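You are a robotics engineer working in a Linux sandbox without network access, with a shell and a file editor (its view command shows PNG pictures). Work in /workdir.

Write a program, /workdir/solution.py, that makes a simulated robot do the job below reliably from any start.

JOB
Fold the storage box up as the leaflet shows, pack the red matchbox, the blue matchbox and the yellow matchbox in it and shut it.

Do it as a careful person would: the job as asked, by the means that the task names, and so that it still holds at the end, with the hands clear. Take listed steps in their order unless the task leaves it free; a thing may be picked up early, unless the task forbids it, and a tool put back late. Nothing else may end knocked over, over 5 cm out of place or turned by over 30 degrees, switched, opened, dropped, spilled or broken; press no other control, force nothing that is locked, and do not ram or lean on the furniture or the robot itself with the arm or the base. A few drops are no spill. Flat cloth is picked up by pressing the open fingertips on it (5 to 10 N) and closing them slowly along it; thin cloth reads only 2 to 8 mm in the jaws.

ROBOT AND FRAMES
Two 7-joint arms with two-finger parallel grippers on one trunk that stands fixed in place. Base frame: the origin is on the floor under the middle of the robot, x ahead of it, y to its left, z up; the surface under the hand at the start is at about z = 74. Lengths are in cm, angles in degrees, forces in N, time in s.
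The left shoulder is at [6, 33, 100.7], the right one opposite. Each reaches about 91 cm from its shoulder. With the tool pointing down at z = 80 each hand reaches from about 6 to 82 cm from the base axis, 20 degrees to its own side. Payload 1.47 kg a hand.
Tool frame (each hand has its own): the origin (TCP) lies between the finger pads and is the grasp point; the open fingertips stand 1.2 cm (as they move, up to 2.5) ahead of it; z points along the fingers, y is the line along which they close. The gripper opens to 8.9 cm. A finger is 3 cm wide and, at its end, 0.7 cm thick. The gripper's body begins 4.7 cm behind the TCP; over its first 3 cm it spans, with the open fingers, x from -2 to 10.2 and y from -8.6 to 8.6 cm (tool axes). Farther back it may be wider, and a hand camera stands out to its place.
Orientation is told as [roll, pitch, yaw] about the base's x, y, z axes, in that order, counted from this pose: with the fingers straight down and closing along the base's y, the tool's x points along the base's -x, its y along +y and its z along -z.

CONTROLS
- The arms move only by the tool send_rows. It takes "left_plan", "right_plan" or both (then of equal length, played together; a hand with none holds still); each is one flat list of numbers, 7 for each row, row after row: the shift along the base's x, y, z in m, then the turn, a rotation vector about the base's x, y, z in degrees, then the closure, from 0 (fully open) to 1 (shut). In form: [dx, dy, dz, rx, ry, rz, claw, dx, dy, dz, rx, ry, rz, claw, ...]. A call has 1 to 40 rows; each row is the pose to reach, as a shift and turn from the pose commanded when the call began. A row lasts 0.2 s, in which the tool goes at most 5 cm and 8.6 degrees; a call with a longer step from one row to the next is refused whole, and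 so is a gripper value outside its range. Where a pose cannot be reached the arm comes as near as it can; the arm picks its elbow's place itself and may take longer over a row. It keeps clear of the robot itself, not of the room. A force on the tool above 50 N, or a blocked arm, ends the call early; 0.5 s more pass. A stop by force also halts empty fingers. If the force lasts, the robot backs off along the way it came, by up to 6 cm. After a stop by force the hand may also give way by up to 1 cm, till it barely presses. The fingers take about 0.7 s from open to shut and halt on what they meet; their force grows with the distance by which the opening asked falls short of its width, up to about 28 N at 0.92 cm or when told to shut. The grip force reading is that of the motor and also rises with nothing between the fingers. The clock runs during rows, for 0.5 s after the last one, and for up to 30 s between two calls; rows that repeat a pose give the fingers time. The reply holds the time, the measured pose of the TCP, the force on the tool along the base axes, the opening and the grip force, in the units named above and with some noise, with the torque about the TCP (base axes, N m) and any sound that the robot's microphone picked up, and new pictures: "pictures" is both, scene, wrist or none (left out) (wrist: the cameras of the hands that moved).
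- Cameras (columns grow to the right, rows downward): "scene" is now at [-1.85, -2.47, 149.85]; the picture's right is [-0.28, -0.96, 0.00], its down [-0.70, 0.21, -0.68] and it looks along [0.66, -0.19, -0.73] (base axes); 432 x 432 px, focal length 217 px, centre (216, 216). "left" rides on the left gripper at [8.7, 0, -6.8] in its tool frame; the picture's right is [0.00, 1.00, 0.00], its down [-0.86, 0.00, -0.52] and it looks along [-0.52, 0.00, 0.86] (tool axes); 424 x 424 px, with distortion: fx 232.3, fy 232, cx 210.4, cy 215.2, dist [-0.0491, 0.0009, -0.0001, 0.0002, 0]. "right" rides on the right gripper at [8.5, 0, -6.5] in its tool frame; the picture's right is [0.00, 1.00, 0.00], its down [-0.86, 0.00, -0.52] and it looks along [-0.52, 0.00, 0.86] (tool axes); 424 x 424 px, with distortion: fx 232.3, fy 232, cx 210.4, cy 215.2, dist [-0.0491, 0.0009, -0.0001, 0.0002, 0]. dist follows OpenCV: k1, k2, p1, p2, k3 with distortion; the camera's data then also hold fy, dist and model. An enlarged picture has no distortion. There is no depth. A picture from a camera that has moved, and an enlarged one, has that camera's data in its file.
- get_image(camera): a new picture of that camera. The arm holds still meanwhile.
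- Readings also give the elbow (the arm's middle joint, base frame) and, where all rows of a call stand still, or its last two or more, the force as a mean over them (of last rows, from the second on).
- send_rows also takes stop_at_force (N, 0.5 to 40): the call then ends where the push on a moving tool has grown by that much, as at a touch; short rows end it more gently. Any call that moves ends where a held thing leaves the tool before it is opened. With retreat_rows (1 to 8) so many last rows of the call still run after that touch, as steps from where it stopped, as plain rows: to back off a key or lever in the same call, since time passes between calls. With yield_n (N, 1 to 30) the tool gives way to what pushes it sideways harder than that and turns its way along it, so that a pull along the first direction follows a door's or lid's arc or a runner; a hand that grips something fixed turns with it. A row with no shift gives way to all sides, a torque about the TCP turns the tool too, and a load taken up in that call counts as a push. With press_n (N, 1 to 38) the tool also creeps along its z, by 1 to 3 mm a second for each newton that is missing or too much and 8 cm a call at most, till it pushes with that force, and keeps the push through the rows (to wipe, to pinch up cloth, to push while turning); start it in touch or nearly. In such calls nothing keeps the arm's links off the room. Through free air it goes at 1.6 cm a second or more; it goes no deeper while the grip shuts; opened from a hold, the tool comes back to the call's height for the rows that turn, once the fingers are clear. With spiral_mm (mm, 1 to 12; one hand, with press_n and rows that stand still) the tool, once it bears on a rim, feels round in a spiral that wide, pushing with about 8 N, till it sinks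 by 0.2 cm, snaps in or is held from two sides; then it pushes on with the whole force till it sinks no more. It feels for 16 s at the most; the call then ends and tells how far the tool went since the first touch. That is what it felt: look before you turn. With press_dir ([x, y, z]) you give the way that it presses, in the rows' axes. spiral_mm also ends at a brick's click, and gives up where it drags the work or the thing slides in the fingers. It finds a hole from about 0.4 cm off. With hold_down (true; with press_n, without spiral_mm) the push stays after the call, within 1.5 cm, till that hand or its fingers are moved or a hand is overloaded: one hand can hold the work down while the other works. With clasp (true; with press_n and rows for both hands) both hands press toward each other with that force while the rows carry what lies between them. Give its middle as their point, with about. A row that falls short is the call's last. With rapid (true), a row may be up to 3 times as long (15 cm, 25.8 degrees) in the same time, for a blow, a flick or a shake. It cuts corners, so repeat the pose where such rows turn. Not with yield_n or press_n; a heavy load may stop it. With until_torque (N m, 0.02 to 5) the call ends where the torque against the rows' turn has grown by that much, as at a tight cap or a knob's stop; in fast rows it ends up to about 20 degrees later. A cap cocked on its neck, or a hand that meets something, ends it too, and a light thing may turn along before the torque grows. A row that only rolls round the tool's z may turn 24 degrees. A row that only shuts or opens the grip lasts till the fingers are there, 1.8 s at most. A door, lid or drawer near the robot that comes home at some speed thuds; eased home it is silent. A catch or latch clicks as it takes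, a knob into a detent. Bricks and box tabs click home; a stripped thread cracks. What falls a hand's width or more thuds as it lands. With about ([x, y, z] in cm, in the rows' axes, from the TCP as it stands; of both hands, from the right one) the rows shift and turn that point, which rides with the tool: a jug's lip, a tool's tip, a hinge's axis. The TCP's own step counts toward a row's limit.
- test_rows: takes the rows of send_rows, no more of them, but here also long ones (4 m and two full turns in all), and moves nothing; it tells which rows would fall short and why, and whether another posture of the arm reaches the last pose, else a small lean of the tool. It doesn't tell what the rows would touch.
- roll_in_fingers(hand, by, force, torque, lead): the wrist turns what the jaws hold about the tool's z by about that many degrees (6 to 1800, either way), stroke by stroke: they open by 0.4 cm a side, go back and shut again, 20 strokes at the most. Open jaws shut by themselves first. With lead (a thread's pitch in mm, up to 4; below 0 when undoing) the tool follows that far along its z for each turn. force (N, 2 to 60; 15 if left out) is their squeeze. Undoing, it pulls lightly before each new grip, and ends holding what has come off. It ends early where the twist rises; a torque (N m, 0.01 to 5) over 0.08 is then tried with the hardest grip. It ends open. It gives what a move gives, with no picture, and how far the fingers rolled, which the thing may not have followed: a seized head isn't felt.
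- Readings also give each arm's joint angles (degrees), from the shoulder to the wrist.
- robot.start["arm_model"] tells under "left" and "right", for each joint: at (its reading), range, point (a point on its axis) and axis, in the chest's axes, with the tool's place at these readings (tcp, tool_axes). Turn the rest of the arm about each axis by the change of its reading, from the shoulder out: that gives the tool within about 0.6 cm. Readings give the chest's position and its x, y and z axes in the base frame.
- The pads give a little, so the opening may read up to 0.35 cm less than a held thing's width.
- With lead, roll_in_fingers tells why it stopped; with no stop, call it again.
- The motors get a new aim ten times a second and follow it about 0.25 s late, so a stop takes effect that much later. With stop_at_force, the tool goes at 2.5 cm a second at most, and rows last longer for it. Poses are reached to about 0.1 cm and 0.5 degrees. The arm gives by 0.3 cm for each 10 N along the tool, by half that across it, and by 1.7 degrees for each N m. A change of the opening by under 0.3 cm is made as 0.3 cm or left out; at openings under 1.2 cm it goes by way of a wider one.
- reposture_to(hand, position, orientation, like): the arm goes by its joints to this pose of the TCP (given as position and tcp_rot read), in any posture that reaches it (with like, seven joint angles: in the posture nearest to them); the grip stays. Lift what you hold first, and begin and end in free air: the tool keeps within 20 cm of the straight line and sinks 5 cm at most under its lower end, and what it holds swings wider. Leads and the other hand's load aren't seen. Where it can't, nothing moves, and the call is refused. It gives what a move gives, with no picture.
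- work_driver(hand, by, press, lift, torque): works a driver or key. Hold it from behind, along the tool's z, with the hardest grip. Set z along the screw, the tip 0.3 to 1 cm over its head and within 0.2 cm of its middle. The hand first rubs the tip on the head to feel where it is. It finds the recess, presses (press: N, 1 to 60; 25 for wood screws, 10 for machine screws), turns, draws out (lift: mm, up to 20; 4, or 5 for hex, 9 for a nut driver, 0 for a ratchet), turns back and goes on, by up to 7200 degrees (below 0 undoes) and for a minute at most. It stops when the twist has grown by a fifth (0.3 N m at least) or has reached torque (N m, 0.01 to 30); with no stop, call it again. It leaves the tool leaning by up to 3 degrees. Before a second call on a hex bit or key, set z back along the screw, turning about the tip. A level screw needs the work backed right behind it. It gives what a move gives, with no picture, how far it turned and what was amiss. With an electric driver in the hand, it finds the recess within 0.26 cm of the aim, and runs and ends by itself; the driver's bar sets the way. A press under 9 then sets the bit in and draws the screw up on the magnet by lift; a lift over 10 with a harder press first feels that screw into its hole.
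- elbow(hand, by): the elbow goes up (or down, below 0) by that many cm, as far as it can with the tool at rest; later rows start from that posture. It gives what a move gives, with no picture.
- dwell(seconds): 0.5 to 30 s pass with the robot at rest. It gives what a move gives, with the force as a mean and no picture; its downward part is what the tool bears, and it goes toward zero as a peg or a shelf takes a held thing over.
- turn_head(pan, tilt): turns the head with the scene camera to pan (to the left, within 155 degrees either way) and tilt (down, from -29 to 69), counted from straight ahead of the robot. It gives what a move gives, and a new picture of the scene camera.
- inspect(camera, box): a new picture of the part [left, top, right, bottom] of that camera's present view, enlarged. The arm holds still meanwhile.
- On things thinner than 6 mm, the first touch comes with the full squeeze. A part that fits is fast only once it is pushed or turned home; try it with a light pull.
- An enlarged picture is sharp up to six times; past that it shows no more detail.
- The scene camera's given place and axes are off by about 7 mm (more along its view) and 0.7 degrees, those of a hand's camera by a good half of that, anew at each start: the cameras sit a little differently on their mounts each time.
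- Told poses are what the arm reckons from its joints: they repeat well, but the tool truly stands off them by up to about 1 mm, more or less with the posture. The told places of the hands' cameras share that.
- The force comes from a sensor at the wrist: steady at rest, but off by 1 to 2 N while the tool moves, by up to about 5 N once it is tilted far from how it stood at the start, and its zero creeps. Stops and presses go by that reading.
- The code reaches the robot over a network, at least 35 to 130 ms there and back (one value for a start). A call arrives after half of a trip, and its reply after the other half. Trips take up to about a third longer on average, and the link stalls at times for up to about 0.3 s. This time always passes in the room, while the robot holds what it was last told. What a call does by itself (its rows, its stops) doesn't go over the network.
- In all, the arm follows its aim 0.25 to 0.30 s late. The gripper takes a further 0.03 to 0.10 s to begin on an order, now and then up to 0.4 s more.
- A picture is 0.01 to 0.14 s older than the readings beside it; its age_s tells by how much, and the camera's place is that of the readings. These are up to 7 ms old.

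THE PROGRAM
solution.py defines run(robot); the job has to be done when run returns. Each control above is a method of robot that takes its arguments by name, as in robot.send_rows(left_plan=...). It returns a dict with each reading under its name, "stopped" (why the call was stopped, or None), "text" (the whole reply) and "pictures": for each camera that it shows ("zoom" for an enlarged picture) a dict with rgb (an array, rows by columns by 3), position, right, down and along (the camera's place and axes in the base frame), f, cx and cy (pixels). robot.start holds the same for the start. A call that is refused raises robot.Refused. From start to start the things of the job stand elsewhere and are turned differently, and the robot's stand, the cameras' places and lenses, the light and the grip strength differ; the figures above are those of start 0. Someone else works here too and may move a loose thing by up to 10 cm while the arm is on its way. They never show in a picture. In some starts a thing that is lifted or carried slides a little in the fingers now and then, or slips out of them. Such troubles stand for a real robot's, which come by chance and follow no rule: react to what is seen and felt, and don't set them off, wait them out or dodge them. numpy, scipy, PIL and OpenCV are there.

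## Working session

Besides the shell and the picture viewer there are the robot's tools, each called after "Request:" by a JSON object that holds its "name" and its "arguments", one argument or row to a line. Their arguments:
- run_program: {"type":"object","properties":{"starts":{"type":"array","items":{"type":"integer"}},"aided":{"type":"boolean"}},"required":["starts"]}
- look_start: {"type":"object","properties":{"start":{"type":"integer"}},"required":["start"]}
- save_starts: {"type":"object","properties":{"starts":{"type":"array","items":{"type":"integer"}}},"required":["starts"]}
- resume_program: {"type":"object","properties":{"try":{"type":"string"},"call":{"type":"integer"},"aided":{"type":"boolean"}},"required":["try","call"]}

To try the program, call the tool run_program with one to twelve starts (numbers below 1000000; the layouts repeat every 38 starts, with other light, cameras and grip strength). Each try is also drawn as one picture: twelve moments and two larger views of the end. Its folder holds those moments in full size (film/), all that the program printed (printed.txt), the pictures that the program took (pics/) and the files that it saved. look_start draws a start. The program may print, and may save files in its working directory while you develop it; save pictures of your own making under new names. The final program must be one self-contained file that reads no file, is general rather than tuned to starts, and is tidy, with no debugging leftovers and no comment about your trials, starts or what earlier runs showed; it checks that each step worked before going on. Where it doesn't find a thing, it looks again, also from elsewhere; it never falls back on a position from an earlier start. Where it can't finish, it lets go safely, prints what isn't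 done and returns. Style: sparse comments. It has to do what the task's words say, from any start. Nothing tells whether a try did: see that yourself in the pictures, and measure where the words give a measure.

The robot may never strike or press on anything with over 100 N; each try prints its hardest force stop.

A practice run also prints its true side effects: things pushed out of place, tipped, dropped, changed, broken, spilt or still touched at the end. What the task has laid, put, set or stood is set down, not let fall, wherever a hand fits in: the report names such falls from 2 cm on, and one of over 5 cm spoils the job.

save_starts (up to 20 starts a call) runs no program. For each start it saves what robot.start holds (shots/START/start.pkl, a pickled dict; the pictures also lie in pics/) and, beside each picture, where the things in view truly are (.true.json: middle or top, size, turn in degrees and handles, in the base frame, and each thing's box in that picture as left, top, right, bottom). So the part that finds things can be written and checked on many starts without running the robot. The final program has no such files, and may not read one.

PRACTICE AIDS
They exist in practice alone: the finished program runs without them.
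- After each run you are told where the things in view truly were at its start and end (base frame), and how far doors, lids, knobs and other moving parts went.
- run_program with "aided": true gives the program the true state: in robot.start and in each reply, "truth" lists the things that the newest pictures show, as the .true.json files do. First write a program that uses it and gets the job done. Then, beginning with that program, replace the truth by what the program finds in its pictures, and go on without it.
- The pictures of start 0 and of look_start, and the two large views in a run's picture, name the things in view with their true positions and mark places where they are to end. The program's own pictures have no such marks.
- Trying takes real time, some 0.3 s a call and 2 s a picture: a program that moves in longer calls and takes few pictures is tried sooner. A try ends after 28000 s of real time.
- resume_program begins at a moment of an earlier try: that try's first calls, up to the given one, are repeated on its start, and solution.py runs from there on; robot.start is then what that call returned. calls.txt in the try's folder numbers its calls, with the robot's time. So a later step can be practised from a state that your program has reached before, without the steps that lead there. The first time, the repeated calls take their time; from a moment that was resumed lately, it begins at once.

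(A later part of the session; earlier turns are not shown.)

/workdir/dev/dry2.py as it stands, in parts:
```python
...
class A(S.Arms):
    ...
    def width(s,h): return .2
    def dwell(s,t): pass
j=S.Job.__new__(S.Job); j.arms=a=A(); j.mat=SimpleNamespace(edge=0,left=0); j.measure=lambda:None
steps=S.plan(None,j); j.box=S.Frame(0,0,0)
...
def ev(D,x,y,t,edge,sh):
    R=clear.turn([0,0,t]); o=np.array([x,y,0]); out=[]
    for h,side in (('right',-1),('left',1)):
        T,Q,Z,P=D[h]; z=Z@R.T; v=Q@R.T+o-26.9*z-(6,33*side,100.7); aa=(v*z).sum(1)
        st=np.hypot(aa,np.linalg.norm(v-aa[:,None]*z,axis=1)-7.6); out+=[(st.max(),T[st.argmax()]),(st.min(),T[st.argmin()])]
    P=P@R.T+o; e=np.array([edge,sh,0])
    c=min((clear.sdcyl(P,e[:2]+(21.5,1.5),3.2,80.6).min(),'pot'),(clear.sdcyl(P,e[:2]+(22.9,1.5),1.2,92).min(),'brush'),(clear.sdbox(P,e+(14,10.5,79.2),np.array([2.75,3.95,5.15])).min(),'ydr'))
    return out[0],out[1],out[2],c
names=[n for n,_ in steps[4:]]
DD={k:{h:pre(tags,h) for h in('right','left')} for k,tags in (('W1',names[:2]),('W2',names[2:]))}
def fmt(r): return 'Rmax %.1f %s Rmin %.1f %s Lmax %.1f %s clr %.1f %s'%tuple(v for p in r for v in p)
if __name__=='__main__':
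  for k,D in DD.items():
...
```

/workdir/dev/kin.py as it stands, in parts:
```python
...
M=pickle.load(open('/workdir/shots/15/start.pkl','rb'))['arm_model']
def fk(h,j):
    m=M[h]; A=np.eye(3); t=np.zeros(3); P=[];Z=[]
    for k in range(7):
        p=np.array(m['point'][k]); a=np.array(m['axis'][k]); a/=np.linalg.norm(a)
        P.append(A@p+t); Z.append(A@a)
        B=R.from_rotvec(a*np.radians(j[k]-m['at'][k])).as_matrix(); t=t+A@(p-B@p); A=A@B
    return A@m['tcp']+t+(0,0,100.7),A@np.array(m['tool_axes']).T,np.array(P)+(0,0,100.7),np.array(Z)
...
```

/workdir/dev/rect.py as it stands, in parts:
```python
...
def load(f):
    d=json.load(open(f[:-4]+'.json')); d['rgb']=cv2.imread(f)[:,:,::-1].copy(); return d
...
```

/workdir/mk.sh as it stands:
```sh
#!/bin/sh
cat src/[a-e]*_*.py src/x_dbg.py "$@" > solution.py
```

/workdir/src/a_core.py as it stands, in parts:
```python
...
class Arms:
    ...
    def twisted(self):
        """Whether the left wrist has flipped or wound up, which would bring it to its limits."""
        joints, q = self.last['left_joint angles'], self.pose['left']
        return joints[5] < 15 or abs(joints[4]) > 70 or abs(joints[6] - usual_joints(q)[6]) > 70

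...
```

View /workdir/runs/055_start15/film.png

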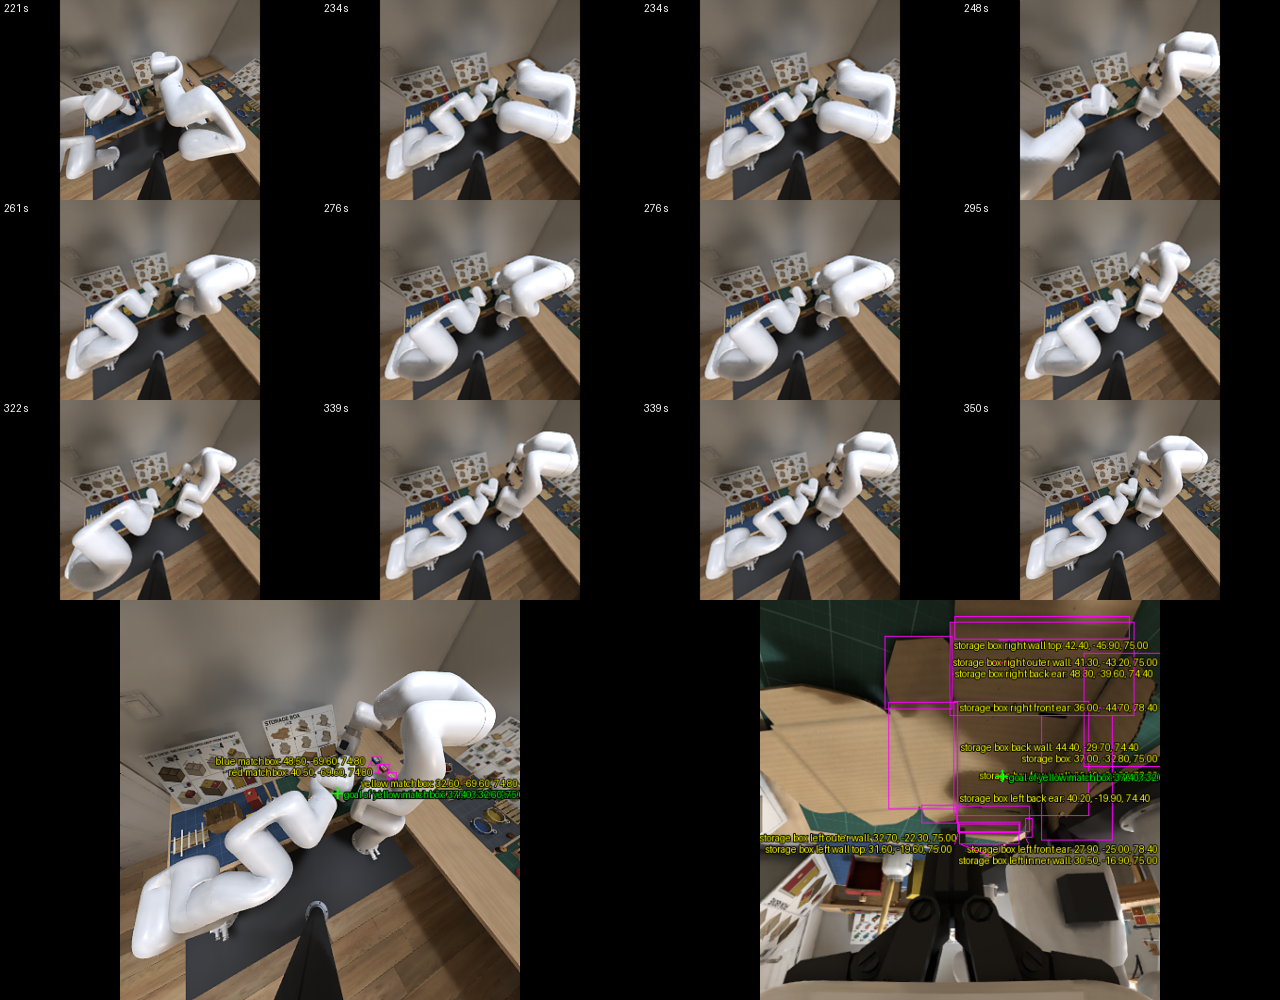

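```bash
cd /workdir; cat > src/t.py <<'E'
STATE, FROM, TO = [('044_start15', 138)], 'move', 'shut'
E
./mk.sh src/y_aid.py src/t.py
```

```text
(no output)
```

Request:
{"name": "resume_program", "arguments": {
  "try": "044_start15",
  "call": 138,
  "aided": true
}}

```text
start 15: the program crashed; ended at 766 s after 291 calls; force stops 1, the hardest at 72 N; side effects: slide blue is still touched; keepsake right inner is still touched; picture: runs/056_start15/film.png
truly, at the start (base frame, cm): storage box middle [32.5, -21.2, 74.1], turned -96.0 degrees; red matchbox middle [55.6, -9.5, 74.8], turned -41.0 degrees; storage box inside top [32.9, -21.2, 74.2], turned -96.0 degrees; blue matchbox middle [41.8, -44.5, 74.8], turned 148.0 degrees; yellow matchbox middle [52.9, -0.7, 74.8], turned -157.0 degrees; short paste brush middle [44.4, 1.5, 83.6], turned -90.0 degrees; storage box right lid wing middle [47.5, -32.6, 74.1], turned to 0.0 degrees (shut 90.0, open 0.0); storage box right back ear middle [39.2, -32.6, 74.1], turned to 0.0 degrees (shut 90.0, open 0.0); storage box right inner wall middle [30.7, -38.2, 74.1], turned to 0.0 degrees (shut 90.0, open 0.0); glue pot middle [43.5, 1.5, 77.3], turned -90.0 degrees; storage box right wall top middle [31.0, -35.3, 74.1], turned to 0.0 degrees (shut 90.0, open 0.0); yellow little drawer middle [36.0, 10.5, 79.2], turned 0.0 degrees; storage box right outer wall middle [31.3, -32.4, 74.1], turned to -0.0 degrees (shut 90.0, open 0.0); storage box left inner wall middle [34.4, -4.2, 74.1], turned to 0.0 degrees (shut 90.0, open 0.0); storage box left wall top middle [34.1, -7.0, 74.1], turned to 0.0 degrees (shut 90.0, open 0.0); storage box left back ear middle [41.5, -11.4, 74.1],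 turned to 0.0 degrees (shut 90.0, open 0.0)
truly, at the end (base frame, cm): storage box middle [38.2, -32.1, 74.1], turned -66.0 degrees; red matchbox middle [36.0, -28.1, 75.0], turned 25.0 degrees; storage box inside top [38.6, -31.9, 74.2], turned -66.0 degrees; blue matchbox middle [39.5, -36.8, 78.6], turned -157.0 degrees; yellow matchbox middle [32.6, -69.6, 74.8], turned -180.0 degrees; storage box right inner wall middle [42.3, -41.2, 79.0], turned to 66.0 degrees (shut 90.0, open 0.0); storage box right front ear middle [39.0, -41.0, 76.6], turned to 88.4 degrees (shut 90.0, open 0.0); storage box right back ear middle [44.6, -38.5, 76.7], turned to 86.5 degrees (shut 90.0, open 0.0); storage box front wall middle [33.4, -34.2, 76.8], turned to 91.1 degrees (shut 90.0, open 0.0); storage box right outer wall middle [42.6, -41.7, 75.9], turned to 42.3 degrees (shut 90.0, open 0.0); storage box right wall top middle [43.4, -43.5, 78.0], turned to 55.0 degrees (shut 90.0, open 0.0); storage box back wall middle [43.2, -29.9, 76.8], turned to 87.8 degrees (shut 90.0, open 0.0); storage box lid middle [43.5, -29.7, 84.7], turned to -0.0 degrees (shut 90.0, open 0.0); storage box right lid wing middle [47.5, -38.6, 84.9], turned to -0.0 degrees (shut 90.0, open 0.0); storage box left wall top middle [34.8, -24.4, 79.5], turned to 89.0 degrees (shut 90.0, open 0.0); storage box left inner wall middle [35.0, -24.7, 76.9], turned to 90.2 degrees (shut 90.0, open 0.0)
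truly, parts that move: storage box right lid wing turns from 90 (shut) to 0 (open) degrees: 0 at the start, -9.6 to 9.9 on the way, -0 at the end; storage box right back ear turns from 90 (shut) to 0 (open) degrees: 0 at the start, -4 to 158.1 on the way, 86.5 at the end; storage box right inner wall turns from 90 (shut) to 0 (open) degrees: 0 at the start, 0 to 98.9 on the way, 66 at the end; storage box right wall top turns from 90 (shut) to 0 (open) degrees: 0 at the start, 0 to 103.4 on the way, 55 at the end; storage box right outer wall turns from 90 (shut) to 0 (open) degrees: -0 at the start, -0 to 90.4 on the way, 42.3 at the end; storage box left inner wall turns from 90 (shut) to 0 (open) degrees: 0 at the start, 0 to 106.4 on the way, 90.2 at the end; storage box left wall top turns from 90 (shut) to 0 (open) degrees: 0 at the start, -0.3 to 103.3 on the way, 89 at the end; storage box left back ear turns from 90 (shut) to 0 (open) degrees: 0 at the start, -4.2 to 160.3 on the way, 89.5 at the end
=1 LBE=85 LFE=85 RBE=83 RFE=88
# 282 outR t511
  look [36.9, -32.0] 23.0 tilt0 BW=77 FW=87 L=1 LBE=85 LFE=84 LIW=1 LOW=1 LWT=1 RIW=1 RLW=-1
# 301 outL t544
  look [37.0, -32.0] 23.0 tilt0 BW=76 FW=87 LBE=85 LFE=85 LIW=1 LOW=47 LWT=1 RFE=88 RLW=-1
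# 322 inL t588
    347 inL l heard: click, click
  look [37.1, -31.8] 23.0 tilt0 BW=87 FW=87 L=1 LBE=89 LFE=89 LIW=90 LOW=90 LWT=89 RFE=88
# 357 inR t664
    359 inR l left hand out of reach, approached as far as the arm can: row 36 (row 36: joint 3, 7 at its end (1 is at the shoulder); short by 0.1 cm and 7.0 degree
    368 inR r right hand out of reach, approached as far as the arm can: row 2 (row 2: the arm would meet the other arm; short by 0.4 cm and 5.0 degrees)
    369 inR r right hand out of reach, approached as far as the arm can: row 1 (row 1: the arm would meet the other arm; short by 0.2 cm and 3.0 degrees)
    370 inR r right hand out of reach, approached as far as the arm can: row 1 (row 1: the arm would meet the other arm; short by 0.2 cm and 3.0 degrees)
  look [37.7, -32.2] 24.0 tilt0 BW=88 FW=91 LBE=90 LFE=90 LIW=90 LOW=90 LWT=89 RIW=51
# 389 pack1 t720
  spot red [ 40.5 -69.6   0. ]
  look [37.5, -31.9] 24.0 tilt0 BW=88 FW=91 LBE=90 LFE=90 LIW=90 LOW=90 LWT=89 RIW=51 RWT=54
# 414 pack2 t750
  spot blue [  48.5  -69.6 -180. ]
    429 pack2 r stopped in row 2 (right hand): the force on the tool passed its limit at 72 N (the readings are from after the stop); the commanded pose is now the me
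Traceback (most recent call last):
  File "solution.py", line 863, in run
    mark(spy, name); step()
                     ~~~~^^
  File "solution.py", line 856, in <lambda>
    ('pack1', lambda: job.pack('red', -4.6)), ('pack2', lambda: job.pack('blue', 4.6)), ('pack3', lambda: job.pack('yellow', 0)),
                                                                ~~~~~~~~^^^^^^^^^^^^^
  File "solution.py", line 732, in pack
    self.set_down(goal, size, 0.5)
    ~~~~~~~~~~~~~^^^^^^^^^^^^^^^^^
  File "solution.py", line 691, in set_down
    arms.go('right', raised(q, 0.6), step=2)
    ~~~~~~~^^^^^^^^^^^^^^^^^^^^^^^^^^^^^^^^^
  File "solution.py", line 183, in go
    raise Trouble('a move of the %s hand was stopped by force' % hand)
<run_path>.Trouble: a move of the right hand was stopped by force
```

```bash
cd /workdir; head -22 runs/056_start15/printed.txt | cut -c1-170; python3 - <<'E'
import pickle,numpy as np
np.set_printoptions(precision=0,suppress=True,linewidth=200)
J=pickle.load(open(f'runs/056_start15/joints.pkl','rb'))
for j in J:
    if j[2]=='left' and j[0]>190 and j[0]<365: print(j[0],j[1],np.array(j[3]),np.array(j[4]))
E
```

```text
# 138 move t221
  look [36.5, -32.6] 19.0 tilt0 FW=87 LFE=-6 RFE=-6
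# 153 back t244
  look [36.8, -32.3] 22.0 tilt0 BW=82 FW=86 LBE=-1 LFE=-6 LLW=-1 RFE=-6 RLW=8
# 194 beL t332
  look [36.8, -32.4] 22.0 tilt0 BW=82 FW=87 L=1 LBE=85 LFE=-6 LLW=-1 RFE=-6 RLW=6
# 217 beR t379
  look [36.9, -32.4] 23.0 tilt0 BW=82 FW=86 L=1 LBE=85 LFE=-6 RBE=83 RLW=-1
# 243 feL t431
    257 reposture [67.8, -12.3, 2.1, 119.1, -0.8, 53.3, -86.8] 
  look [36.8, -32.4] 23.0 tilt0 BW=81 FW=87 L=1 LBE=85 LFE=85 RBE=83 RLW=-1
# 264 feR t478
    274 feR l left hand out of reach, approached as far as the arm can: row 1 (row 1: the arm would meet the other arm; short by 0.6 cm and 0.0 degrees)
    275 feR l left hand out of reach, approached as far as the arm can: row 1 (row 1: the arm would meet the other arm; short by 3.7 cm and 3.0 degrees)
    276 feR l left hand out of reach, approached as far as the arm can: row 1 (row 1: the arm would meet the other arm; short by 3.7 cm and 3.0 degrees)
    278 feR r right hand out of reach, approached as far as the arm can: row 6 (row 6: the arm would meet the other arm; short by 0.7 cm and 1.0 degrees)
  look [37.0, -32.3] 23.0 tilt0 BW=79 FW=85 L=1 LBE=85 LFE=85 RBE=83 RFE=88
# 282 outR t511
  look [36.9, -32.0] 23.0 tilt0 BW=77 FW=87 L=1 LBE=85 LFE=84 LIW=1 LOW=1 LWT=1 RIW=1 RLW=-1
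# 301 outL t544
  look [37.0, -32.0] 23.0 tilt0 BW=76 FW=87 LBE=85 LFE=85 LIW=1 LOW=47 LWT=1 RFE=88 RLW=-1
# 322 inL t588
195 beL [-12. -25.  78. 133.  42.  38. 149.] [ -4.  26. 128.]
196 beL [-12. -26.  79. 133.  42.  38. 151.] [ -5.  25. 128.]
197 beL [-85. -66. 131.  62.  47.  70. 162.] [  8.   5. 110.]
198 beL [-85. -66. 131.  62.  47.  70. 162.] [  8.   5. 110.]
203 beL [-85. -66. 131.  62.  47.  70. 162.] [  8.   5. 110.]
204 beL [-86. -61. 127.  58.  45.  79. 163.] [  8.   6. 112.]
205 beL [ -9. -22.  76. 134.  37.  36. 154.] [ -3.  26. 128.]
206 beL [ 32.  -6.  37. 136.   7.  29. -94.] [  5.  30. 130.]
207 beL [  13.   38.   43.  121. -138.   29.   13.] [ 26.  25. 121.]
208 beL [ 35.  48.  43.  97. -85.  52. -35.] [ 24.  16. 118.]
209 beL [  15.   20.   46.  131. -128.   25.   17.] [ 18.  26. 127.]
212 beL [ 13.  -9.  56. 136.  14.  30. -99.] [  3.  29. 130.]
222 beR [ 13.  -9.  56. 135.  13.  30. -98.] [  3.  29. 130.]
223 beR [-20. -48.  79. 130.  65.  55. 138.] [-12.  21. 121.]
224 beR [-65. -51. 109. 105.  78.  49. 123.] [  1.   9. 118.]
225 beR [-63. -50. 108. 106.  77.  48. 124.] [ -0.  10. 118.]
235 beR [-63. -51. 108. 106.  77.  48. 125.] [ -0.  10. 118.]
236 beR [-51. -43.  94. 112.  67.  53. 128.] [ -3.  14. 122.]
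237 beR [-20. -47.  79. 130.  64.  54. 138.] [-12.  21. 122.]
244 feL [-20. -47.  80. 130.  63.  54. 138.] [-12.  21. 121.]
245 feL [ 16.  -8.  54. 135.  10.  30. -95.] [  4.  29. 130.]
250 feL [-77. -41. 145. 133. -17. -34. -54.] [  4.  10. 120.]
251 feL [-95. -45. 153. 117. -31. -29. -50.] [ 10.   9. 118.]
252 feL [-81. -25. 140. 143. -27. -33. -58.] [  7.  17. 126.]
255 feL [ -56.  -47.   93.  105. -117.  -63.   43.] [ -2.  12. 121.]
256 feL [ -62.  -45.   86.   82. -123.  -83.   54.] [  1.  13. 122.]
258 feL [ 66.  -5.   3. 135.  -1.  29. -87.] [  7.  30. 130.]
266 feR [ 67.  -5.   3. 135.  -1.  29. -87.] [  7.  30. 130.]
267 feR [ 15.  -8.  55. 135.  11.  30. 174.] [  4.  29. 130.]
268 feR [-88. -64. 137.  61.  41.  69. 165.] [  9.   5. 110.]
269 feR [-90. -63. 139.  61.  39.  68. 166.] [  9.   5. 110.]
273 feR [-89. -63. 139.  61.  39.  68. 166.] [  9.   5. 110.]
274 feR [-89. -61. 138.  60.  39.  72. 166.] [  9.   5. 111.]
275 feR [-89. -61. 138.  60.  39.  72. 166.] [  9.   5. 111.]
276 feR [-89. -61. 138.  60.  39.  72. 166.] [  9.   5. 111.]
284 outR [ -4. -15.  72. 134.  25.  32. 164.] [  0.  28. 129.]
285 outR [-88. -64. 137.  61.  41.  68. 165.] [  9.   5. 110.]
286 outR [-88. -64. 137.  62.  41.  68. 165.] [  9.   5. 110.]
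287 outR [-76. -55. 134.  84.  46.  47. 158.] [  4.   7. 115.]
290 outR [-87. -65. 135.  60.  41.  69. 166.] [  8.   5. 110.]
293 outR [-88. -64. 136.  61.  42.  69. 165.] [  9.   5. 110.]
294 outR [-89. -59. 135.  56.  38.  77. 167.] [  9.   6. 113.]
295 outR [ -9. -20.  77. 134.  33.  35. 159.] [ -2.  27. 129.]
302 outL [ -8. -20.  76. 134.  34.  35. 159.] [ -2.  27. 129.]
303 outL [ 34.  -6.  36. 136.   6.  29. -92.] [  5.  30. 130.]
309 outL [  40.   16.   26.  157.    6.  -37. -101.] [ 14.  23. 128.]
310 outL [  46.   35.   21.  144.    9.  -42. -107.] [ 19.  17. 122.]
312 outL [  65.   35.   10.  126.   34.  -30. -120.] [ 14.  14. 122.]
313 outL [  56.   21.   18.  151.   28.  -39. -112.] [ 13.  20. 126.]
316 outL [125.  -9. -55. 136. -16.  30. -72.] [ 10.  32. 130.]
323 inL [125.  -9. -55. 136. -16.  30. -73.] [ 10.  32. 130.]
324 inL [ 19.  -8.  50. 136.  11.  30. 175.] [  4.  29. 130.]
325 inL [-88. -63. 138.  63.  40.  68. 165.] [  9.   5. 111.]
326 inL [-88. -63. 138.  62.  40.  68. 165.] [  9.   5. 111.]
331 inL [-88. -63. 138.  63.  40.  68. 165.] [  9.   5. 111.]
332 inL [-90. -57. 138.  58.  36.  76. 167.] [  9.   6. 113.]
333 inL [ -2. -15.  71. 135.  26.  32. 164.] [  0.  28. 129.]
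334 inL [ 36.  -6.  34. 136.   5.  29. -91.] [  5.  30. 130.]
335 inL [  16.   29.   46.  131. -141.   25.   32.] [ 22.  25. 125.]
336 inL [  21.   30.   42.  122. -127.   21.   19.] [ 22.  23. 124.]
337 inL [ 31.  38.  34. 110. -93.  20. -15.] [ 23.  19. 121.]
338 inL [ 31.  48.  44.  96. -59.  44. -53.] [ 25.  17. 118.]
339 inL [ 34.  52.  44.  88. -54.  54. -59.] [ 25.  16. 116.]
340 inL [ 35.  53.  45.  84. -51.  59. -62.] [ 25.  15. 115.]
341 inL [ 36.  54.  45.  83. -50.  62. -63.] [ 25.  15. 115.]
342 inL [ 37.  55.  45.  80. -49.  65. -64.] [ 25.  14. 115.]
343 inL [ 37.  54.  45.  81. -49.  65. -64.] [ 25.  14. 115.]
344 inL [ 37.  54.  45.  81. -49.  65. -64.] [ 25.  14. 115.]
345 inL [ 36.  50.  47.  79. -45.  70. -66.] [ 24.  15. 117.]
346 inL [ 35.  51.  48.  79. -44.  68. -68.] [ 24.  15. 116.]
347 inL [ 35.  52.  47.  79. -45.  67. -68.] [ 25.  15. 116.]
348 inL [ 35.  50.  48.  79. -43.  69. -68.] [ 24.  16. 117.]
349 inL [ 35.  48.  49.  76. -41.  73. -70.] [ 23.  16. 118.]
352 inL [-36.  17. 107. 134. -31.  34. -65.] [ 15.  33. 129.]
358 inR [-37.  17. 108. 134. -31.  34. -65.] [ 15.  33. 129.]
359 inR [-106.    6.  175.  136.   -1.   29.  175.] [  7.  31. 130.]
360 inR [-89. -62. 140.  64.  38.  66. 165.] [  9.   5. 111.]
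361 inR [-89. -62. 140.  64.  38.  67. 165.] [  9.   5. 111.]
```

```bash
cd /workdir; ls -ld --time-style=full-iso runs/04[0-9]_* runs/05* | awk '{print $7,$9}' | cut -c1-8,19-; ls -l --time-style=full-iso runs/044_start*/state_0.pkl runs/044_start*/state_13*.pkl runs/056_start15/state_* | awk '{print $7,$9}' | cut -c1-8,19-
python3 - <<'E'
import re
s=open('dev/dry2.py').read()
s=s.replace("    def dwell(s,t): pass","    def dwell(s,t): pass\n    def twisted(s): return False")
s=s.replace("j.measure=lambda:None","j.measure=lambda:None; j.angles={}")
s=s.replace("(('W1',names[:2]),('W2',names[2:]))","(('W1',names[:1]),('W2',names[1:]))")
s=s[:s.index("if __name__")]
open('dev/dry2.py','w').write(s)
E
cat > dev/dry3.py <<'E'
from dry2 import *
for k,D in DD.items():
  for edge,sh in ((22,0),(27,0),(37,0)):
    for x in ((36.5,38) if k=='W1' and edge==22 else (38,42) if k=='W1' and edge==27 else (44,48) if k=='W1' or edge==37 else (38,42,46,50)):
      for y in (-26,-30,-34):
        for t in (0,8):
            az=np.degrees(np.arctan2(y+4-33,x-5-6)); azr=np.degrees(np.arctan2(y+33,x-6))
            print(k,edge,x,y,t,'L %.0f R %.0f'%(t-az,t-azr),fmt(ev(D,x,y,t,edge,sh)))
E
python3 dev/dry3.py
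```

```text
19:36:46 runs/040_start15
19:38:34 runs/040_start4
19:42:17 runs/041_start19
19:43:46 runs/042_start17
19:47:21 runs/043_start16
19:58:55 runs/044_start15
19:59:22 runs/044_start4
20:09:51 runs/045_start4
20:15:17 runs/046_start4
20:30:26 runs/047_start4
20:53:59 runs/048_start4
21:00:08 runs/049_start4
21:20:44 runs/050_start4
21:44:48 runs/051_start4
22:13:50 runs/052_start4
22:34:21 runs/053_start15
22:47:12 runs/054_start15
22:55:54 runs/055_start15
23:16:52 runs/056_start15
19:52:01 runs/044_start15/state_0.pkl
19:58:23 runs/044_start15/state_138.pkl
19:51:59 runs/044_start4/state_0.pkl
19:58:53 runs/044_start4/state_135.pkl
22:56:44 runs/056_start15/state_138.pkl
22:57:27 runs/056_start15/state_153.pkl
23:00:38 runs/056_start15/state_194.pkl
23:02:31 runs/056_start15/state_217.pkl
23:04:29 runs/056_start15/state_243.pkl
23:05:53 runs/056_start15/state_264.pkl
23:06:59 runs/056_start15/state_282.pkl
23:08:06 runs/056_start15/state_301.pkl
23:09:18 runs/056_start15/state_322.pkl
23:12:26 runs/056_start15/state_357.pkl
23:14:43 runs/056_start15/state_389.pkl
23:15:34 runs/056_start15/state_414.pkl
W1 22 36.5 -26 0 L 65 R -13 Rmax 44.8 back Rmin 17.5 back Lmax 49.7 back clr 0.9 brush
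W1 22 36.5 -26 8 L 73 R -5 Rmax 47.9 back Rmin 18.0 back Lmax 47.3 back clr 1.6 pot
W1 22 36.5 -30 0 L 67 R -6 Rmax 47.2 back Rmin 17.3 back Lmax 52.7 back clr 2.2 pot
W1 22 36.5 -30 8 L 75 R 2 Rmax 50.1 back Rmin 17.9 back Lmax 50.4 back clr 5.5 pot
W1 22 36.5 -34 0 L 68 R 2 Rmax 49.8 back Rmin 17.7 back Lmax 55.8 back clr 4.6 pot
W1 22 36.5 -34 8 L 76 R 10 Rmax 52.4 back Rmin 18.5 back Lmax 53.5 back clr 7.7 pot
W1 22 38 -26 0 L 64 R -12 Rmax 46.0 back Rmin 19.0 back Lmax 50.7 back clr 0.3 brush
W1 22 38 -26 8 L 72 R -4 Rmax 49.2 back Rmin 19.5 back Lmax 48.3 back clr 1.8 pot
W1 22 38 -30 0 L 65 R -5 Rmax 48.4 back Rmin 18.8 back Lmax 53.6 back clr 0.8 pot
W1 22 38 -30 8 L 73 R 3 Rmax 51.3 back Rmin 19.4 back Lmax 51.3 back clr 4.7 pot
W1 22 38 -34 0 L 67 R 2 Rmax 50.9 back Rmin 19.2 back Lmax 56.7 back clr 3.7 pot
W1 22 38 -34 8 L 75 R 10 Rmax 53.6 back Rmin 19.9 back Lmax 54.4 back clr 6.5 pot
W1 27 38 -26 0 L 64 R -12 Rmax 46.0 back Rmin 19.0 back Lmax 50.7 back clr 2.5 ydr
W1 27 38 -26 8 L 72 R -4 Rmax 49.2 back Rmin 19.5 back Lmax 48.3 back clr 2.2 pot
W1 27 38 -30 0 L 65 R -5 Rmax 48.4 back Rmin 18.8 back Lmax 53.6 back clr 5.5 pot
W1 27 38 -30 8 L 73 R 3 Rmax 51.3 back Rmin 19.4 back Lmax 51.3 back clr 5.9 pot
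W1 27 38 -34 0 L 67 R 2 Rmax 50.9 back Rmin 19.2 back Lmax 56.7 back clr 7.2 pot
W1 27 38 -34 8 L 75 R 10 Rmax 53.6 back Rmin 19.9 back Lmax 54.4 back clr 9.7 pot
W1 27 42 -26 0 L 61 R -11 Rmax 49.4 back Rmin 22.9 back Lmax 53.5 back clr 0.5 brush
W1 27 42 -26 8 L 69 R -3 Rmax 52.7 back Rmin 23.4 back Lmax 51.1 back clr 1.7 pot
W1 27 42 -30 0 L 62 R -5 Rmax 51.6 back Rmin 22.8 back Lmax 56.3 back clr 1.7 pot
W1 27 42 -30 8 L 70 R 3 Rmax 54.7 back Rmin 23.4 back Lmax 53.9 back clr 5.4 brush
W1 27 42 -34 0 L 64 R 2 Rmax 54.0 back Rmin 23.1 back Lmax 59.3 back clr 4.3 pot
W1 27 42 -34 8 L 72 R 10 Rmax 56.9 back Rmin 23.8 back Lmax 56.9 back clr 7.3 pot
W1 37 44 -26 0 L 59 R -10 Rmax 51.1 back Rmin 24.9 back Lmax 55.0 back clr 3.4 ydr
W1 37 44 -26 8 L 67 R -2 Rmax 54.5 back Rmin 25.4 back Lmax 52.5 back clr 4.9 pot
W1 37 44 -30 0 L 61 R -5 Rmax 53.2 back Rmin 24.7 back Lmax 57.7 back clr 6.9 ydr
W1 37 44 -30 8 L 69 R 3 Rmax 56.4 back Rmin 25.4 back Lmax 55.3 back clr 7.7 pot
W1 37 44 -34 0 L 62 R 2 Rmax 55.6 back Rmin 25.1 back Lmax 60.6 back clr 10.7 pot
W1 37 44 -34 8 L 70 R 10 Rmax 58.5 back Rmin 25.8 back Lmax 58.2 back clr 11.1 pot
W1 37 48 -26 0 L 56 R -9 Rmax 54.5 back Rmin 28.9 back Lmax 58.0 back clr 2.5 ydr
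W1 37 48 -26 8 L 64 R -1 Rmax 58.1 back Rmin 29.4 back Lmax 55.5 back clr 2.2 pot
W1 37 48 -30 0 L 58 R -4 Rmax 56.6 back Rmin 28.7 back Lmax 60.6 back clr 5.5 pot
W1 37 48 -30 8 L 66 R 4 Rmax 59.9 back Rmin 29.3 back Lmax 58.2 back clr 5.9 pot
W1 37 48 -34 0 L 60 R 1 Rmax 58.8 back Rmin 29.0 back Lmax 63.4 back clr 7.2 pot
W1 37 48 -34 8 L 68 R 9 Rmax 61.9 back Rmin 29.7 back Lmax 60.9 back clr 9.7 pot
W2 22 38 -26 0 L 64 R -12 Rmax 48.4 beL Rmin 17.8 beR Lmax 56.0 beR clr -2.2 ydr
W2 22 38 -26 8 L 72 R -4 Rmax 50.6 beL Rmin 18.8 outL Lmax 55.2 beL clr -1.1 pot
W2 22 38 -30 0 L 65 R -5 Rmax 49.9 beL Rmin 18.2 outL Lmax 58.5 beR clr -1.1 brush
W2 22 38 -30 8 L 73 R 3 Rmax 51.9 beL Rmin 18.8 outL Lmax 58.8 beL clr -0.4 brush
W2 22 38 -34 0 L 67 R 2 Rmax 51.6 beL Rmin 18.6 outL Lmax 61.9 beL clr 1.1 brush
W2 22 38 -34 8 L 75 R 10 Rmax 53.4 beL Rmin 19.3 outL Lmax 62.4 beL clr 1.0 brush
W2 22 42 -26 0 L 61 R -11 Rmax 51.9 beL Rmin 21.6 beR Lmax 59.1 beR clr -2.2 pot
W2 22 42 -26 8 L 69 R -3 Rmax 54.2 beL Rmin 22.8 outL Lmax 57.0 beL clr -2.3 ydr
W2 22 42 -30 0 L 62 R -5 Rmax 53.3 beL Rmin 22.1 outL Lmax 61.5 beR clr -2.1 pot
W2 22 42 -30 8 L 70 R 3 Rmax 55.4 beL Rmin 22.8 outL Lmax 60.5 beL clr -0.9 ydr
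W2 22 42 -34 0 L 64 R 2 Rmax 54.9 beL Rmin 22.5 outL Lmax 64.1 beR clr -1.4 pot
W2 22 42 -34 8 L 72 R 10 Rmax 56.8 beL Rmin 23.2 outL Lmax 64.0 beL clr 0.8 brush
W2 22 46 -26 0 L 58 R -10 Rmax 55.5 beL Rmin 25.4 beR Lmax 62.3 beR clr -2.7 pot
W2 22 46 -26 8 L 66 R -2 Rmax 57.9 beL Rmin 26.8 outL Lmax 58.9 beL clr -2.4 ydr
W2 22 46 -30 0 L 59 R -4 Rmax 56.8 beL Rmin 26.1 outL Lmax 64.7 beR clr -2.7 pot
W2 22 46 -30 8 L 67 R 4 Rmax 59.0 beL Rmin 26.7 outL Lmax 62.3 beL clr -1.7 pot
W2 22 46 -34 0 L 61 R 1 Rmax 58.3 beL Rmin 26.5 outL Lmax 67.1 beR clr -1.6 pot
W2 22 46 -34 8 L 69 R 9 Rmax 60.3 beL Rmin 27.2 outL Lmax 65.8 beL clr -0.7 pot
W2 22 50 -26 0 L 55 R -9 Rmax 59.1 beL Rmin 29.3 beR Lmax 65.6 beR clr -1.7 pot
W2 22 50 -26 8 L 63 R -1 Rmax 61.5 beL Rmin 30.8 outL Lmax 62.0 beR clr -2.8 pot
W2 22 50 -30 0 L 57 R -4 Rmax 60.3 beL Rmin 30.1 outL Lmax 67.9 beR clr -1.6 pot
W2 22 50 -30 8 L 65 R 4 Rmax 62.6 beL Rmin 30.7 outL Lmax 64.3 beL clr -2.6 pot
W2 22 50 -34 0 L 58 R 1 Rmax 61.7 beL Rmin 30.4 outL Lmax 70.2 beR clr -1.1 brush
W2 22 50 -34 8 L 66 R 9 Rmax 63.8 beL Rmin 31.1 outL Lmax 67.7 beL clr -1.1 pot
W2 27 38 -26 0 L 64 R -12 Rmax 48.4 beL Rmin 17.8 beR Lmax 56.0 beR clr -0.9 ydr
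W2 27 38 -26 8 L 72 R -4 Rmax 50.6 beL Rmin 18.8 outL Lmax 55.2 beL clr 0.4 brush
W2 27 38 -30 0 L 65 R -5 Rmax 49.9 beL Rmin 18.2 outL Lmax 58.5 beR clr -0.4 ydr
W2 27 38 -30 8 L 73 R 3 Rmax 51.9 beL Rmin 18.8 outL Lmax 58.8 beL clr 2.1 ydr
W2 27 38 -34 0 L 67 R 2 Rmax 51.6 beL Rmin 18.6 outL Lmax 61.9 beL clr 1.8 brush
W2 27 38 -34 8 L 75 R 10 Rmax 53.4 beL Rmin 19.3 outL Lmax 62.4 beL clr 4.1 brush
W2 27 42 -26 0 L 61 R -11 Rmax 51.9 beL Rmin 21.6 beR Lmax 59.1 beR clr -2.2 ydr
W2 27 42 -26 8 L 69 R -3 Rmax 54.2 beL Rmin 22.8 outL Lmax 57.0 beL clr -0.9 ydr
W2 27 42 -30 0 L 62 R -5 Rmax 53.3 beL Rmin 22.1 outL Lmax 61.5 beR clr -0.9 ydr
W2 27 42 -30 8 L 70 R 3 Rmax 55.4 beL Rmin 22.8 outL Lmax 60.5 beL clr 0.1 brush
W2 27 42 -34 0 L 64 R 2 Rmax 54.9 beL Rmin 22.5 outL Lmax 64.1 beR clr 1.4 pot
W2 27 42 -34 8 L 72 R 10 Rmax 56.8 beL Rmin 23.2 outL Lmax 64.0 beL clr 1.3 brush
W2 27 46 -26 0 L 58 R -10 Rmax 55.5 beL Rmin 25.4 beR Lmax 62.3 beR clr -2.5 ydr
W2 27 46 -26 8 L 66 R -2 Rmax 57.9 beL Rmin 26.8 outL Lmax 58.9 beL clr -2.3 ydr
W2 27 46 -30 0 L 59 R -4 Rmax 56.8 beL Rmin 26.1 outL Lmax 64.7 beR clr -1.2 pot
W2 27 46 -30 8 L 67 R 4 Rmax 59.0 beL Rmin 26.7 outL Lmax 62.3 beL clr -0.9 ydr
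W2 27 46 -34 0 L 61 R 1 Rmax 58.3 beL Rmin 26.5 outL Lmax 67.1 beR clr -0.7 pot
W2 27 46 -34 8 L 69 R 9 Rmax 60.3 beL Rmin 27.2 outL Lmax 65.8 beL clr 0.7 brush
W2 27 50 -26 0 L 55 R -9 Rmax 59.1 beL Rmin 29.3 beR Lmax 65.6 beR clr -2.7 pot
W2 27 50 -26 8 L 63 R -1 Rmax 61.5 beL Rmin 30.8 outL Lmax 62.0 beR clr -2.4 ydr
W2 27 50 -30 0 L 57 R -4 Rmax 60.3 beL Rmin 30.1 outL Lmax 67.9 beR clr -3.2 pot
W2 27 50 -30 8 L 65 R 4 Rmax 62.6 beL Rmin 30.7 outL Lmax 64.3 beL clr -0.8 brush
W2 27 50 -34 0 L 58 R 1 Rmax 61.7 beL Rmin 30.4 outL Lmax 70.2 beR clr -1.6 pot
W2 27 50 -34 8 L 66 R 9 Rmax 63.8 beL Rmin 31.1 outL Lmax 67.7 beL clr -0.3 brush
W2 37 44 -26 0 L 59 R -10 Rmax 53.7 beL Rmin 23.5 beR Lmax 60.7 beR clr 0.2 ydr
W2 37 44 -26 8 L 67 R -2 Rmax 56.0 beL Rmin 24.8 outL Lmax 57.9 beL clr 0.6 brush
W2 37 44 -30 0 L 61 R -5 Rmax 55.0 beL Rmin 24.1 outL Lmax 63.1 beR clr 2.1 ydr
W2 37 44 -30 8 L 69 R 3 Rmax 57.2 beL Rmin 24.8 outL Lmax 61.4 beL clr 4.2 brush
W2 37 44 -34 0 L 62 R 2 Rmax 56.6 beL Rmin 24.5 outL Lmax 65.6 beR clr 3.8 ydr
W2 37 44 -34 8 L 70 R 10 Rmax 58.5 beL Rmin 25.2 outL Lmax 64.9 beL clr 7.5 brush
W2 37 48 -26 0 L 56 R -9 Rmax 57.3 beL Rmin 27.4 beR Lmax 64.0 beR clr -0.9 ydr
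W2 37 48 -26 8 L 64 R -1 Rmax 59.7 beL Rmin 28.8 outL Lmax 60.4 beR clr 0.4 brush
W2 37 48 -30 0 L 58 R -4 Rmax 58.5 beL Rmin 28.1 outL Lmax 66.3 beR clr -0.4 ydr
W2 37 48 -30 8 L 66 R 4 Rmax 60.8 beL Rmin 28.7 outL Lmax 63.3 beL clr 2.1 ydr
W2 37 48 -34 0 L 60 R 1 Rmax 60.0 beL Rmin 28.4 outL Lmax 68.7 beR clr 1.8 brush
W2 37 48 -34 8 L 68 R 9 Rmax 62.0 beL Rmin 29.1 outL Lmax 66.7 beL clr 4.1 brush
```

```bash
cd /workdir; python3 - <<'E'
import sys; sys.path.insert(0,'dev')
from kin import *
J=pickle.load(open(f'runs/056_start15/joints.pkl','rb'))
cur={}
def segd(a,b,c,d):
    t=np.linspace(0,1,15)[:,None]; P=a+t*(b-a); Q=c+t*(d-c)
    return np.linalg.norm(P[:,None]-Q[None],axis=2).min()
for j in J:
    cur[j[2]]=j[3]
    if j[0] in (272,273,274,275,277,278,292,366,367,368,369,370,371,372,373):
        L=fk('left',cur['left']);R_=fk('right',cur['right'])
        pl=list(L[2][[1,3,4,5,6]])+[L[0]-12*L[1][:,2]]; pr=list(R_[2][[1,3,4,5,6]])+[R_[0]-12*R_[1][:,2]]
        D=np.array([[segd(pl[a],pl[a+1],pr[b],pr[b+1]) for b in range(5)] for a in range(5)])
        print(j[0],j[2],np.array(cur['right']),'min %.1f'%D.min(),np.unravel_index(D.argmin(),D.shape),'Rel',pr[1],'Rw',pr[3],'Lw',pl[3],pl[4])
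print(M['left']['point'],M['left']['tcp'])
E
sed -n '/^358/,/^388/p' runs/056_start15/trace.txt | cut -c1-140
```

```text
272 right [-168.3  -46.8  117.7  104.6   46.2  104.6   87.1] min 13.0 (np.int64(2), np.int64(0)) Rel [ 29.5 -32.9 119. ] Rw [ 45.9 -61.2 106.3] Lw [ 26.  -25.  103.2] [ 30.6 -31.   93.5]
273 left [-168.3  -46.8  117.7  104.6   46.2  104.6   87.1] min 12.9 (np.int64(1), np.int64(0)) Rel [ 29.5 -32.9 119. ] Rw [ 45.9 -61.2 106.3] Lw [ 25.8 -25.1 103.2] [ 30.3 -31.1  93.5]
274 left [-168.3  -46.8  117.7  104.6   46.2  104.6   87.1] min 11.0 (np.int64(1), np.int64(0)) Rel [ 29.5 -32.9 119. ] Rw [ 45.9 -61.2 106.3] Lw [ 25.8 -25.  106.4] [ 30.3 -31.1  96.7]
275 left [-168.3  -46.8  117.7  104.6   46.2  104.6   87.1] min 10.9 (np.int64(1), np.int64(0)) Rel [ 29.5 -32.9 119. ] Rw [ 45.9 -61.2 106.3] Lw [ 25.8 -25.1 106.5] [ 30.3 -31.1  96.8]
277 right [-144.1  -33.1   93.   112.5   36.6   89.5   92.6] min 14.0 (np.int64(1), np.int64(0)) Rel [ 22.2 -27.7 125.1] Rw [ 41.1 -56.7 119.1] Lw [ 25.8 -25.  106.7] [ 30.3 -31.1  97. ]
278 right [-71.1 -43.2  51.8 134.5  27.5  85.5 121.7] min 15.8 (np.int64(3), np.int64(4)) Rel [  4.2 -14.9 124.3] Rw [ 34.8 -32.  123.4] Lw [ 25.8 -25.  106.7] [ 30.3 -31.1  97. ]
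292 right [-81.7  45.3  49.9 101.9  -1.4  80.1 129.7] min 20.7 (np.int64(1), np.int64(0)) Rel [ 13.3 -55.4 118.9] Rw [ 42.3 -67.6 103.2] Lw [ 25.2 -25.3 103. ] [ 30.1 -31.2  93.3]
366 right [-107.   -34.5   89.6  147.4   63.3   60.7   92.3] min 12.0 (np.int64(2), np.int64(1)) Rel [ 15.9 -18.7 124.9] Rw [ 35.6 -39.5 104.6] Lw [ 26.  -24.4 103. ] [ 30.7 -30.4  93.4]
367 right [-100.6  -35.3   87.9  150.4   65.5   54.    93.1] min 10.3 (np.int64(1), np.int64(1)) Rel [ 14.2 -17.5 124.7] Rw [ 34.6 -37.3 104. ] Lw [ 26.  -24.4 103. ] [ 30.7 -30.4  93.4]
368 right [-100.4  -35.4   88.   150.6   65.9   53.3   92.9] min 10.1 (np.int64(2), np.int64(1)) Rel [ 14.2 -17.4 124.7] Rw [ 34.5 -37.1 103.9] Lw [ 26.  -24.4 103. ] [ 30.7 -30.4  93.4]
369 right [-100.7  -35.3   88.   150.6   66.    53.3   92.6] min 10.2 (np.int64(1), np.int64(1)) Rel [ 14.3 -17.5 124.7] Rw [ 34.5 -37.3 103.9] Lw [ 26.  -24.4 103. ] [ 30.7 -30.4  93.4]
370 right [-100.9  -35.3   88.2  150.5   65.8   53.3   92.7] min 10.2 (np.int64(2), np.int64(1)) Rel [ 14.3 -17.5 124.7] Rw [ 34.5 -37.3 103.9] Lw [ 26.  -24.4 103. ] [ 30.7 -30.4  93.4]
371 right [-100.8  -35.2   88.   150.6   66.    53.2   92.4] min 10.3 (np.int64(2), np.int64(1)) Rel [ 14.3 -17.5 124.7] Rw [ 34.5 -37.4 103.9] Lw [ 26.  -24.4 103. ] [ 30.7 -30.4  93.4]
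372 right [-100.6  -35.1   87.9  150.6   65.7   53.6   92.7] min 10.3 (np.int64(1), np.int64(1)) Rel [ 14.2 -17.6 124.8] Rw [ 34.5 -37.3 104. ] Lw [ 26.  -24.4 103. ] [ 30.7 -30.4  93.4]
373 right [-88.3 -36.9  71.  149.7  56.3  61.3  99.3] min 13.0 (np.int64(1), np.int64(1)) Rel [ 10.5 -16.6 125.2] Rw [ 33.8 -37.6 109.3] Lw [ 26.  -24.4 103. ] [ 30.7 -30.4  93.4]
[[6.0, 33.0, 0.0], [6.0, 33.0, 0.0], [7.75, 31.14, 29.19], [11.15, 27.16, 28.73], [33.91, 0.62, 32.02], [33.91, 0.62, 32.02], [38.84, -5.14, 22.31]] [38.82, -5.11, 7.33]
358 inR t666 l tip[-21.9  -4.9  17. ] F[ 0.3 -0.1 -0.2] w0.00  
359 inR t673 l tip[-22.   -4.9  17. ] F[ 0.2  0.3 -0.4] w0.00  end (1 is at the shoulder); short by 0.1 cm and 7.0 degrees)
360 inR t676 l tip[-3.7 -5.8  1.9] F[ 0.4  0.  -0.9] w4.97  
361 inR t678 l tip[-3.7 -5.3  2. ] F[0.3 0.5 0. ] w0.19 FW=90 
362 inR t679 r tip[22. -5. 17.] F[-0.6  0.1 -0.6] w0.00  
363 inR t680 r tip[17.3 -0.4  3.4] F[-0.7 -0.3 -0.7] w0.00  
364 inR t682 r tip[12.1 -0.4  6.6] F[-0.3  0.2 -0.8] w4.24 ROW=78 RBE=88 RIW=3 RWT=3 
365 inR t686 r tip[ 7.5 -0.4  4.3] F[-0.8 -0.   0.9] w2.92 RFE=90 ROW=90 RBE=90 RIW=8 RWT=94 
366 inR t688 r tip[ 6.8 -0.3  2.7] F[-0.   0.4  0.1] w3.83 RIW=23 RWT=103 
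367 inR t690 r tip[ 7.2 -0.3  2.3] F[0.8 0.9 3. ] w2.89 RIW=39 
368 inR t691 r tip[ 7.4 -0.3  2.2] F[ 7.5  1.1 -0.2] w2.13 RIW=51 y=-31.6 m would meet the other arm; short by 0.4 cm and 5.0 degrees)
369 inR t692 r tip[ 7.5 -0.3  2.2] F[8.6 1.1 0.2] w1.89 RIW=55 yaw=24 m would meet the other arm; short by 0.2 cm and 3.0 degrees)
370 inR t693 r tip[ 7.5 -0.3  2.2] F[ 9.9  1.4 -0.1] w1.73 RIW=59 RWT=102 m would meet the other arm; short by 0.2 cm and 3.0 degrees)
371 inR t695 r tip[ 7.5 -0.3  2.2] F[10.6  1.2 -0.1] w1.73 tilt=1 
372 inR t696 r tip[ 7.2 -0.4  2.2] F[ 4.3  1.  -0.2] w2.59 RIW=49 RWT=99 yaw=23 tilt=0 
373 inR t698 r tip[ 7.1 -0.3  7.7] F[-0.2 -0.   0. ] w2.48 FW=91 RIW=32 RWT=63 y=-32.1 tilt=8 ng left the tool; the commanded pose is now th
374 inR t699 r tip[ 7.5 -0.3  7.7] F[-0.2  0.4  0.2] w2.48 ROW=84 RWT=68 
375 inR t702 r tip[ 8.1 -0.4  7. ] F[-3.7  1.   2.9] w0.76 FW=90 ROW=89 RIW=84 RWT=85 tilt=6 
376 inR t705 r tip[ 8.3 -0.3  5.2] F[1.1 1.3 5.2] w0.76 y=-31.7 tilt=1 
377 inR t706 r tip[ 8.2 -0.4  7.8] F[ 1.7  1.5 -3.3] w0.73 ROW=90 RIW=99 RWT=72 x=37.3 y=-32.4 tilt=7 
378 inR t708 r tip[ 8.2 -0.4 12. ] F[-0.6  0.1 -0.1] w0.00 FW=91 ROW=52 RBE=86 RIW=51 RWT=48 x=37.6 tilt=16 ng left the tool; the commanded 
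379 inR t708 r tip[ 8.2 -0.5 12. ] F[-0.7  0.2  0.1] w0.00  ng left the tool; the commanded pose is now the measured one
380 inR t709 r tip[ 8.2 -0.5 12. ] F[-0.7  0.2  0.1] w0.00  
381 inR t710 l tip[-3.2 -5.5  3.2] F[ 0.2  0.5 -0.4] w3.00 RFE=89 L=-0 y=-32.2 yaw=24 tilt=0 
382 inR t711 l tip[-3.3 -5.5 11.2] F[ 0.3  0.4 -1.2] w3.00 ROW=51 
383 inR t714 l tip[-22.  -5.  17.] F[ 0.4  0.2 -0.7] w0.00  
384 inR t716 r tip[22. -5. 17.] F[-0.6  0.1 -0.3] w0.00  
385 inR t718 r tip[ 0.  -1.  23.4] F[-0.8 -0.1 -0.2] w8.88  
389 inR t720 r tip[22.  -4.9 17. ] F[-1.3  0.9 -0.1] w0.00  
390 pack1 t721 r tip[22.  -4.9 17. ] F[-0.6  0.3  0.1] w0.00  
394 pack1 t723 r tip[ 35.3 -12.7   5.9] F[-0.4  0.3  0.3] w5.81  
396 pack1 t724 r tip[ 35.2 -12.6   3.2] F[-1.1  0.5  0.4] w5.81  
397 pack1 t726 r tip[ 35.3 -12.6   1. ] F[-0.7  0.4  0.3] w5.81  
398 pack1 t728 r tip[ 35.4 -12.7   1. ] F[-0.6  0.5  0. ] w3.81  
399 pack1 t729 r tip[ 35.3 -12.7   3.4] F[-0.9  0.5  0.2] w3.81  
400 pack1 t731 r tip[19.  -1.9  3.5] F[-0.1  0.3  0. ] w3.81  
401 pack1 t732 r tip[14.1 -2.   7.7] F[-0.5 -0.1 -0.3] w3.81  
402 pack1 t734 r tip[-4.6 -1.2  7.9] F[-0.4 -0.  -0.6] w3.81  
403 pack1 t735 r tip[-4.6 -0.8  4.3] F[-0.7 -0.  -0.4] w3.81  
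404 pack1 t736 r tip[-4.6 -0.4  1.9] F[-0.5  0.2 -0.2] w3.81  
405 pack1 t738 r tip[-4.6 -0.4  1.4] F[-1.   0.4 -0.2] w3.81  stopped in row 5 (right hand): touch
406 pack1 t739 r tip[-4.6 -0.4  1.4] F[-0.7  0.3  0.1] w4.32 y=-31.9 
407 pack1 t740 r tip[-4.6 -1.4  9.4] F[-0.7  0.4 -0.4] w4.32  
408 pack1 t741 l tip[-22.   -5.1  17.1] F[-0.   0.2 -0.3] w0.00  
409 pack1 t744 r tip[22.  -4.9 17. ] F[-0.8 -0.1 -0.1] w0.00 ROW=52 
410 pack1 t747 r tip[ 0.1 -1.  23.5] F[-1.   0.3  0.2] w8.88  
414 pack1 t750 r tip[22.  -4.8 17. ] F[-0.6  0.4 -0.5] w0.00 RWT=54 
415 pack2 t752 r tip[22.1 -5.1 16.9] F[-1.   0.4 -0.1] w0.00  
419 pack2 t754 r tip[39.  -5.4  6. ] F[-0.5  0.1  0.4] w5.83  
421 pack2 t755 r tip[39.  -5.3  3.3] F[-0.6  0.5  0.2] w5.83  
422 pack2 t756 r tip[38.9 -5.2  1. ] F[-0.8  0.2  0.2] w5.83  
423 pack2 t758 r tip[38.9 -5.3  1. ] F[-0.9  0.2 -0.1] w3.81  
424 pack2 t759 r tip[38.9 -5.3  3.4] F[-1.   0.5 -0.2] w3.81  
425 pack2 t762 r tip[19.  -2.   3.4] F[-1.   0.3 -0.4] w3.81  
426 pack2 t763 r tip[13.9 -2.   7.8] F[-0.6  0.3 -0.5] w3.81  
427 pack2 t764 r tip[ 4.6 -1.3  8. ] F[-0.8  0.5  0.2] w3.81  
428 pack2 t765 r tip[ 4.7 -0.7  4.8] F[-1.  -1.5  8.9] w3.81 ROW=44 RIW=62 
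429 pack2 t766 r tip[ 5.3 -0.2  4.6] F[-0.9 -1.2  6.2] w3.81 ROW=42 RBE=86 RIW=66 x=38.2 y=-32.1  after the stop); the commanded pose is now
```

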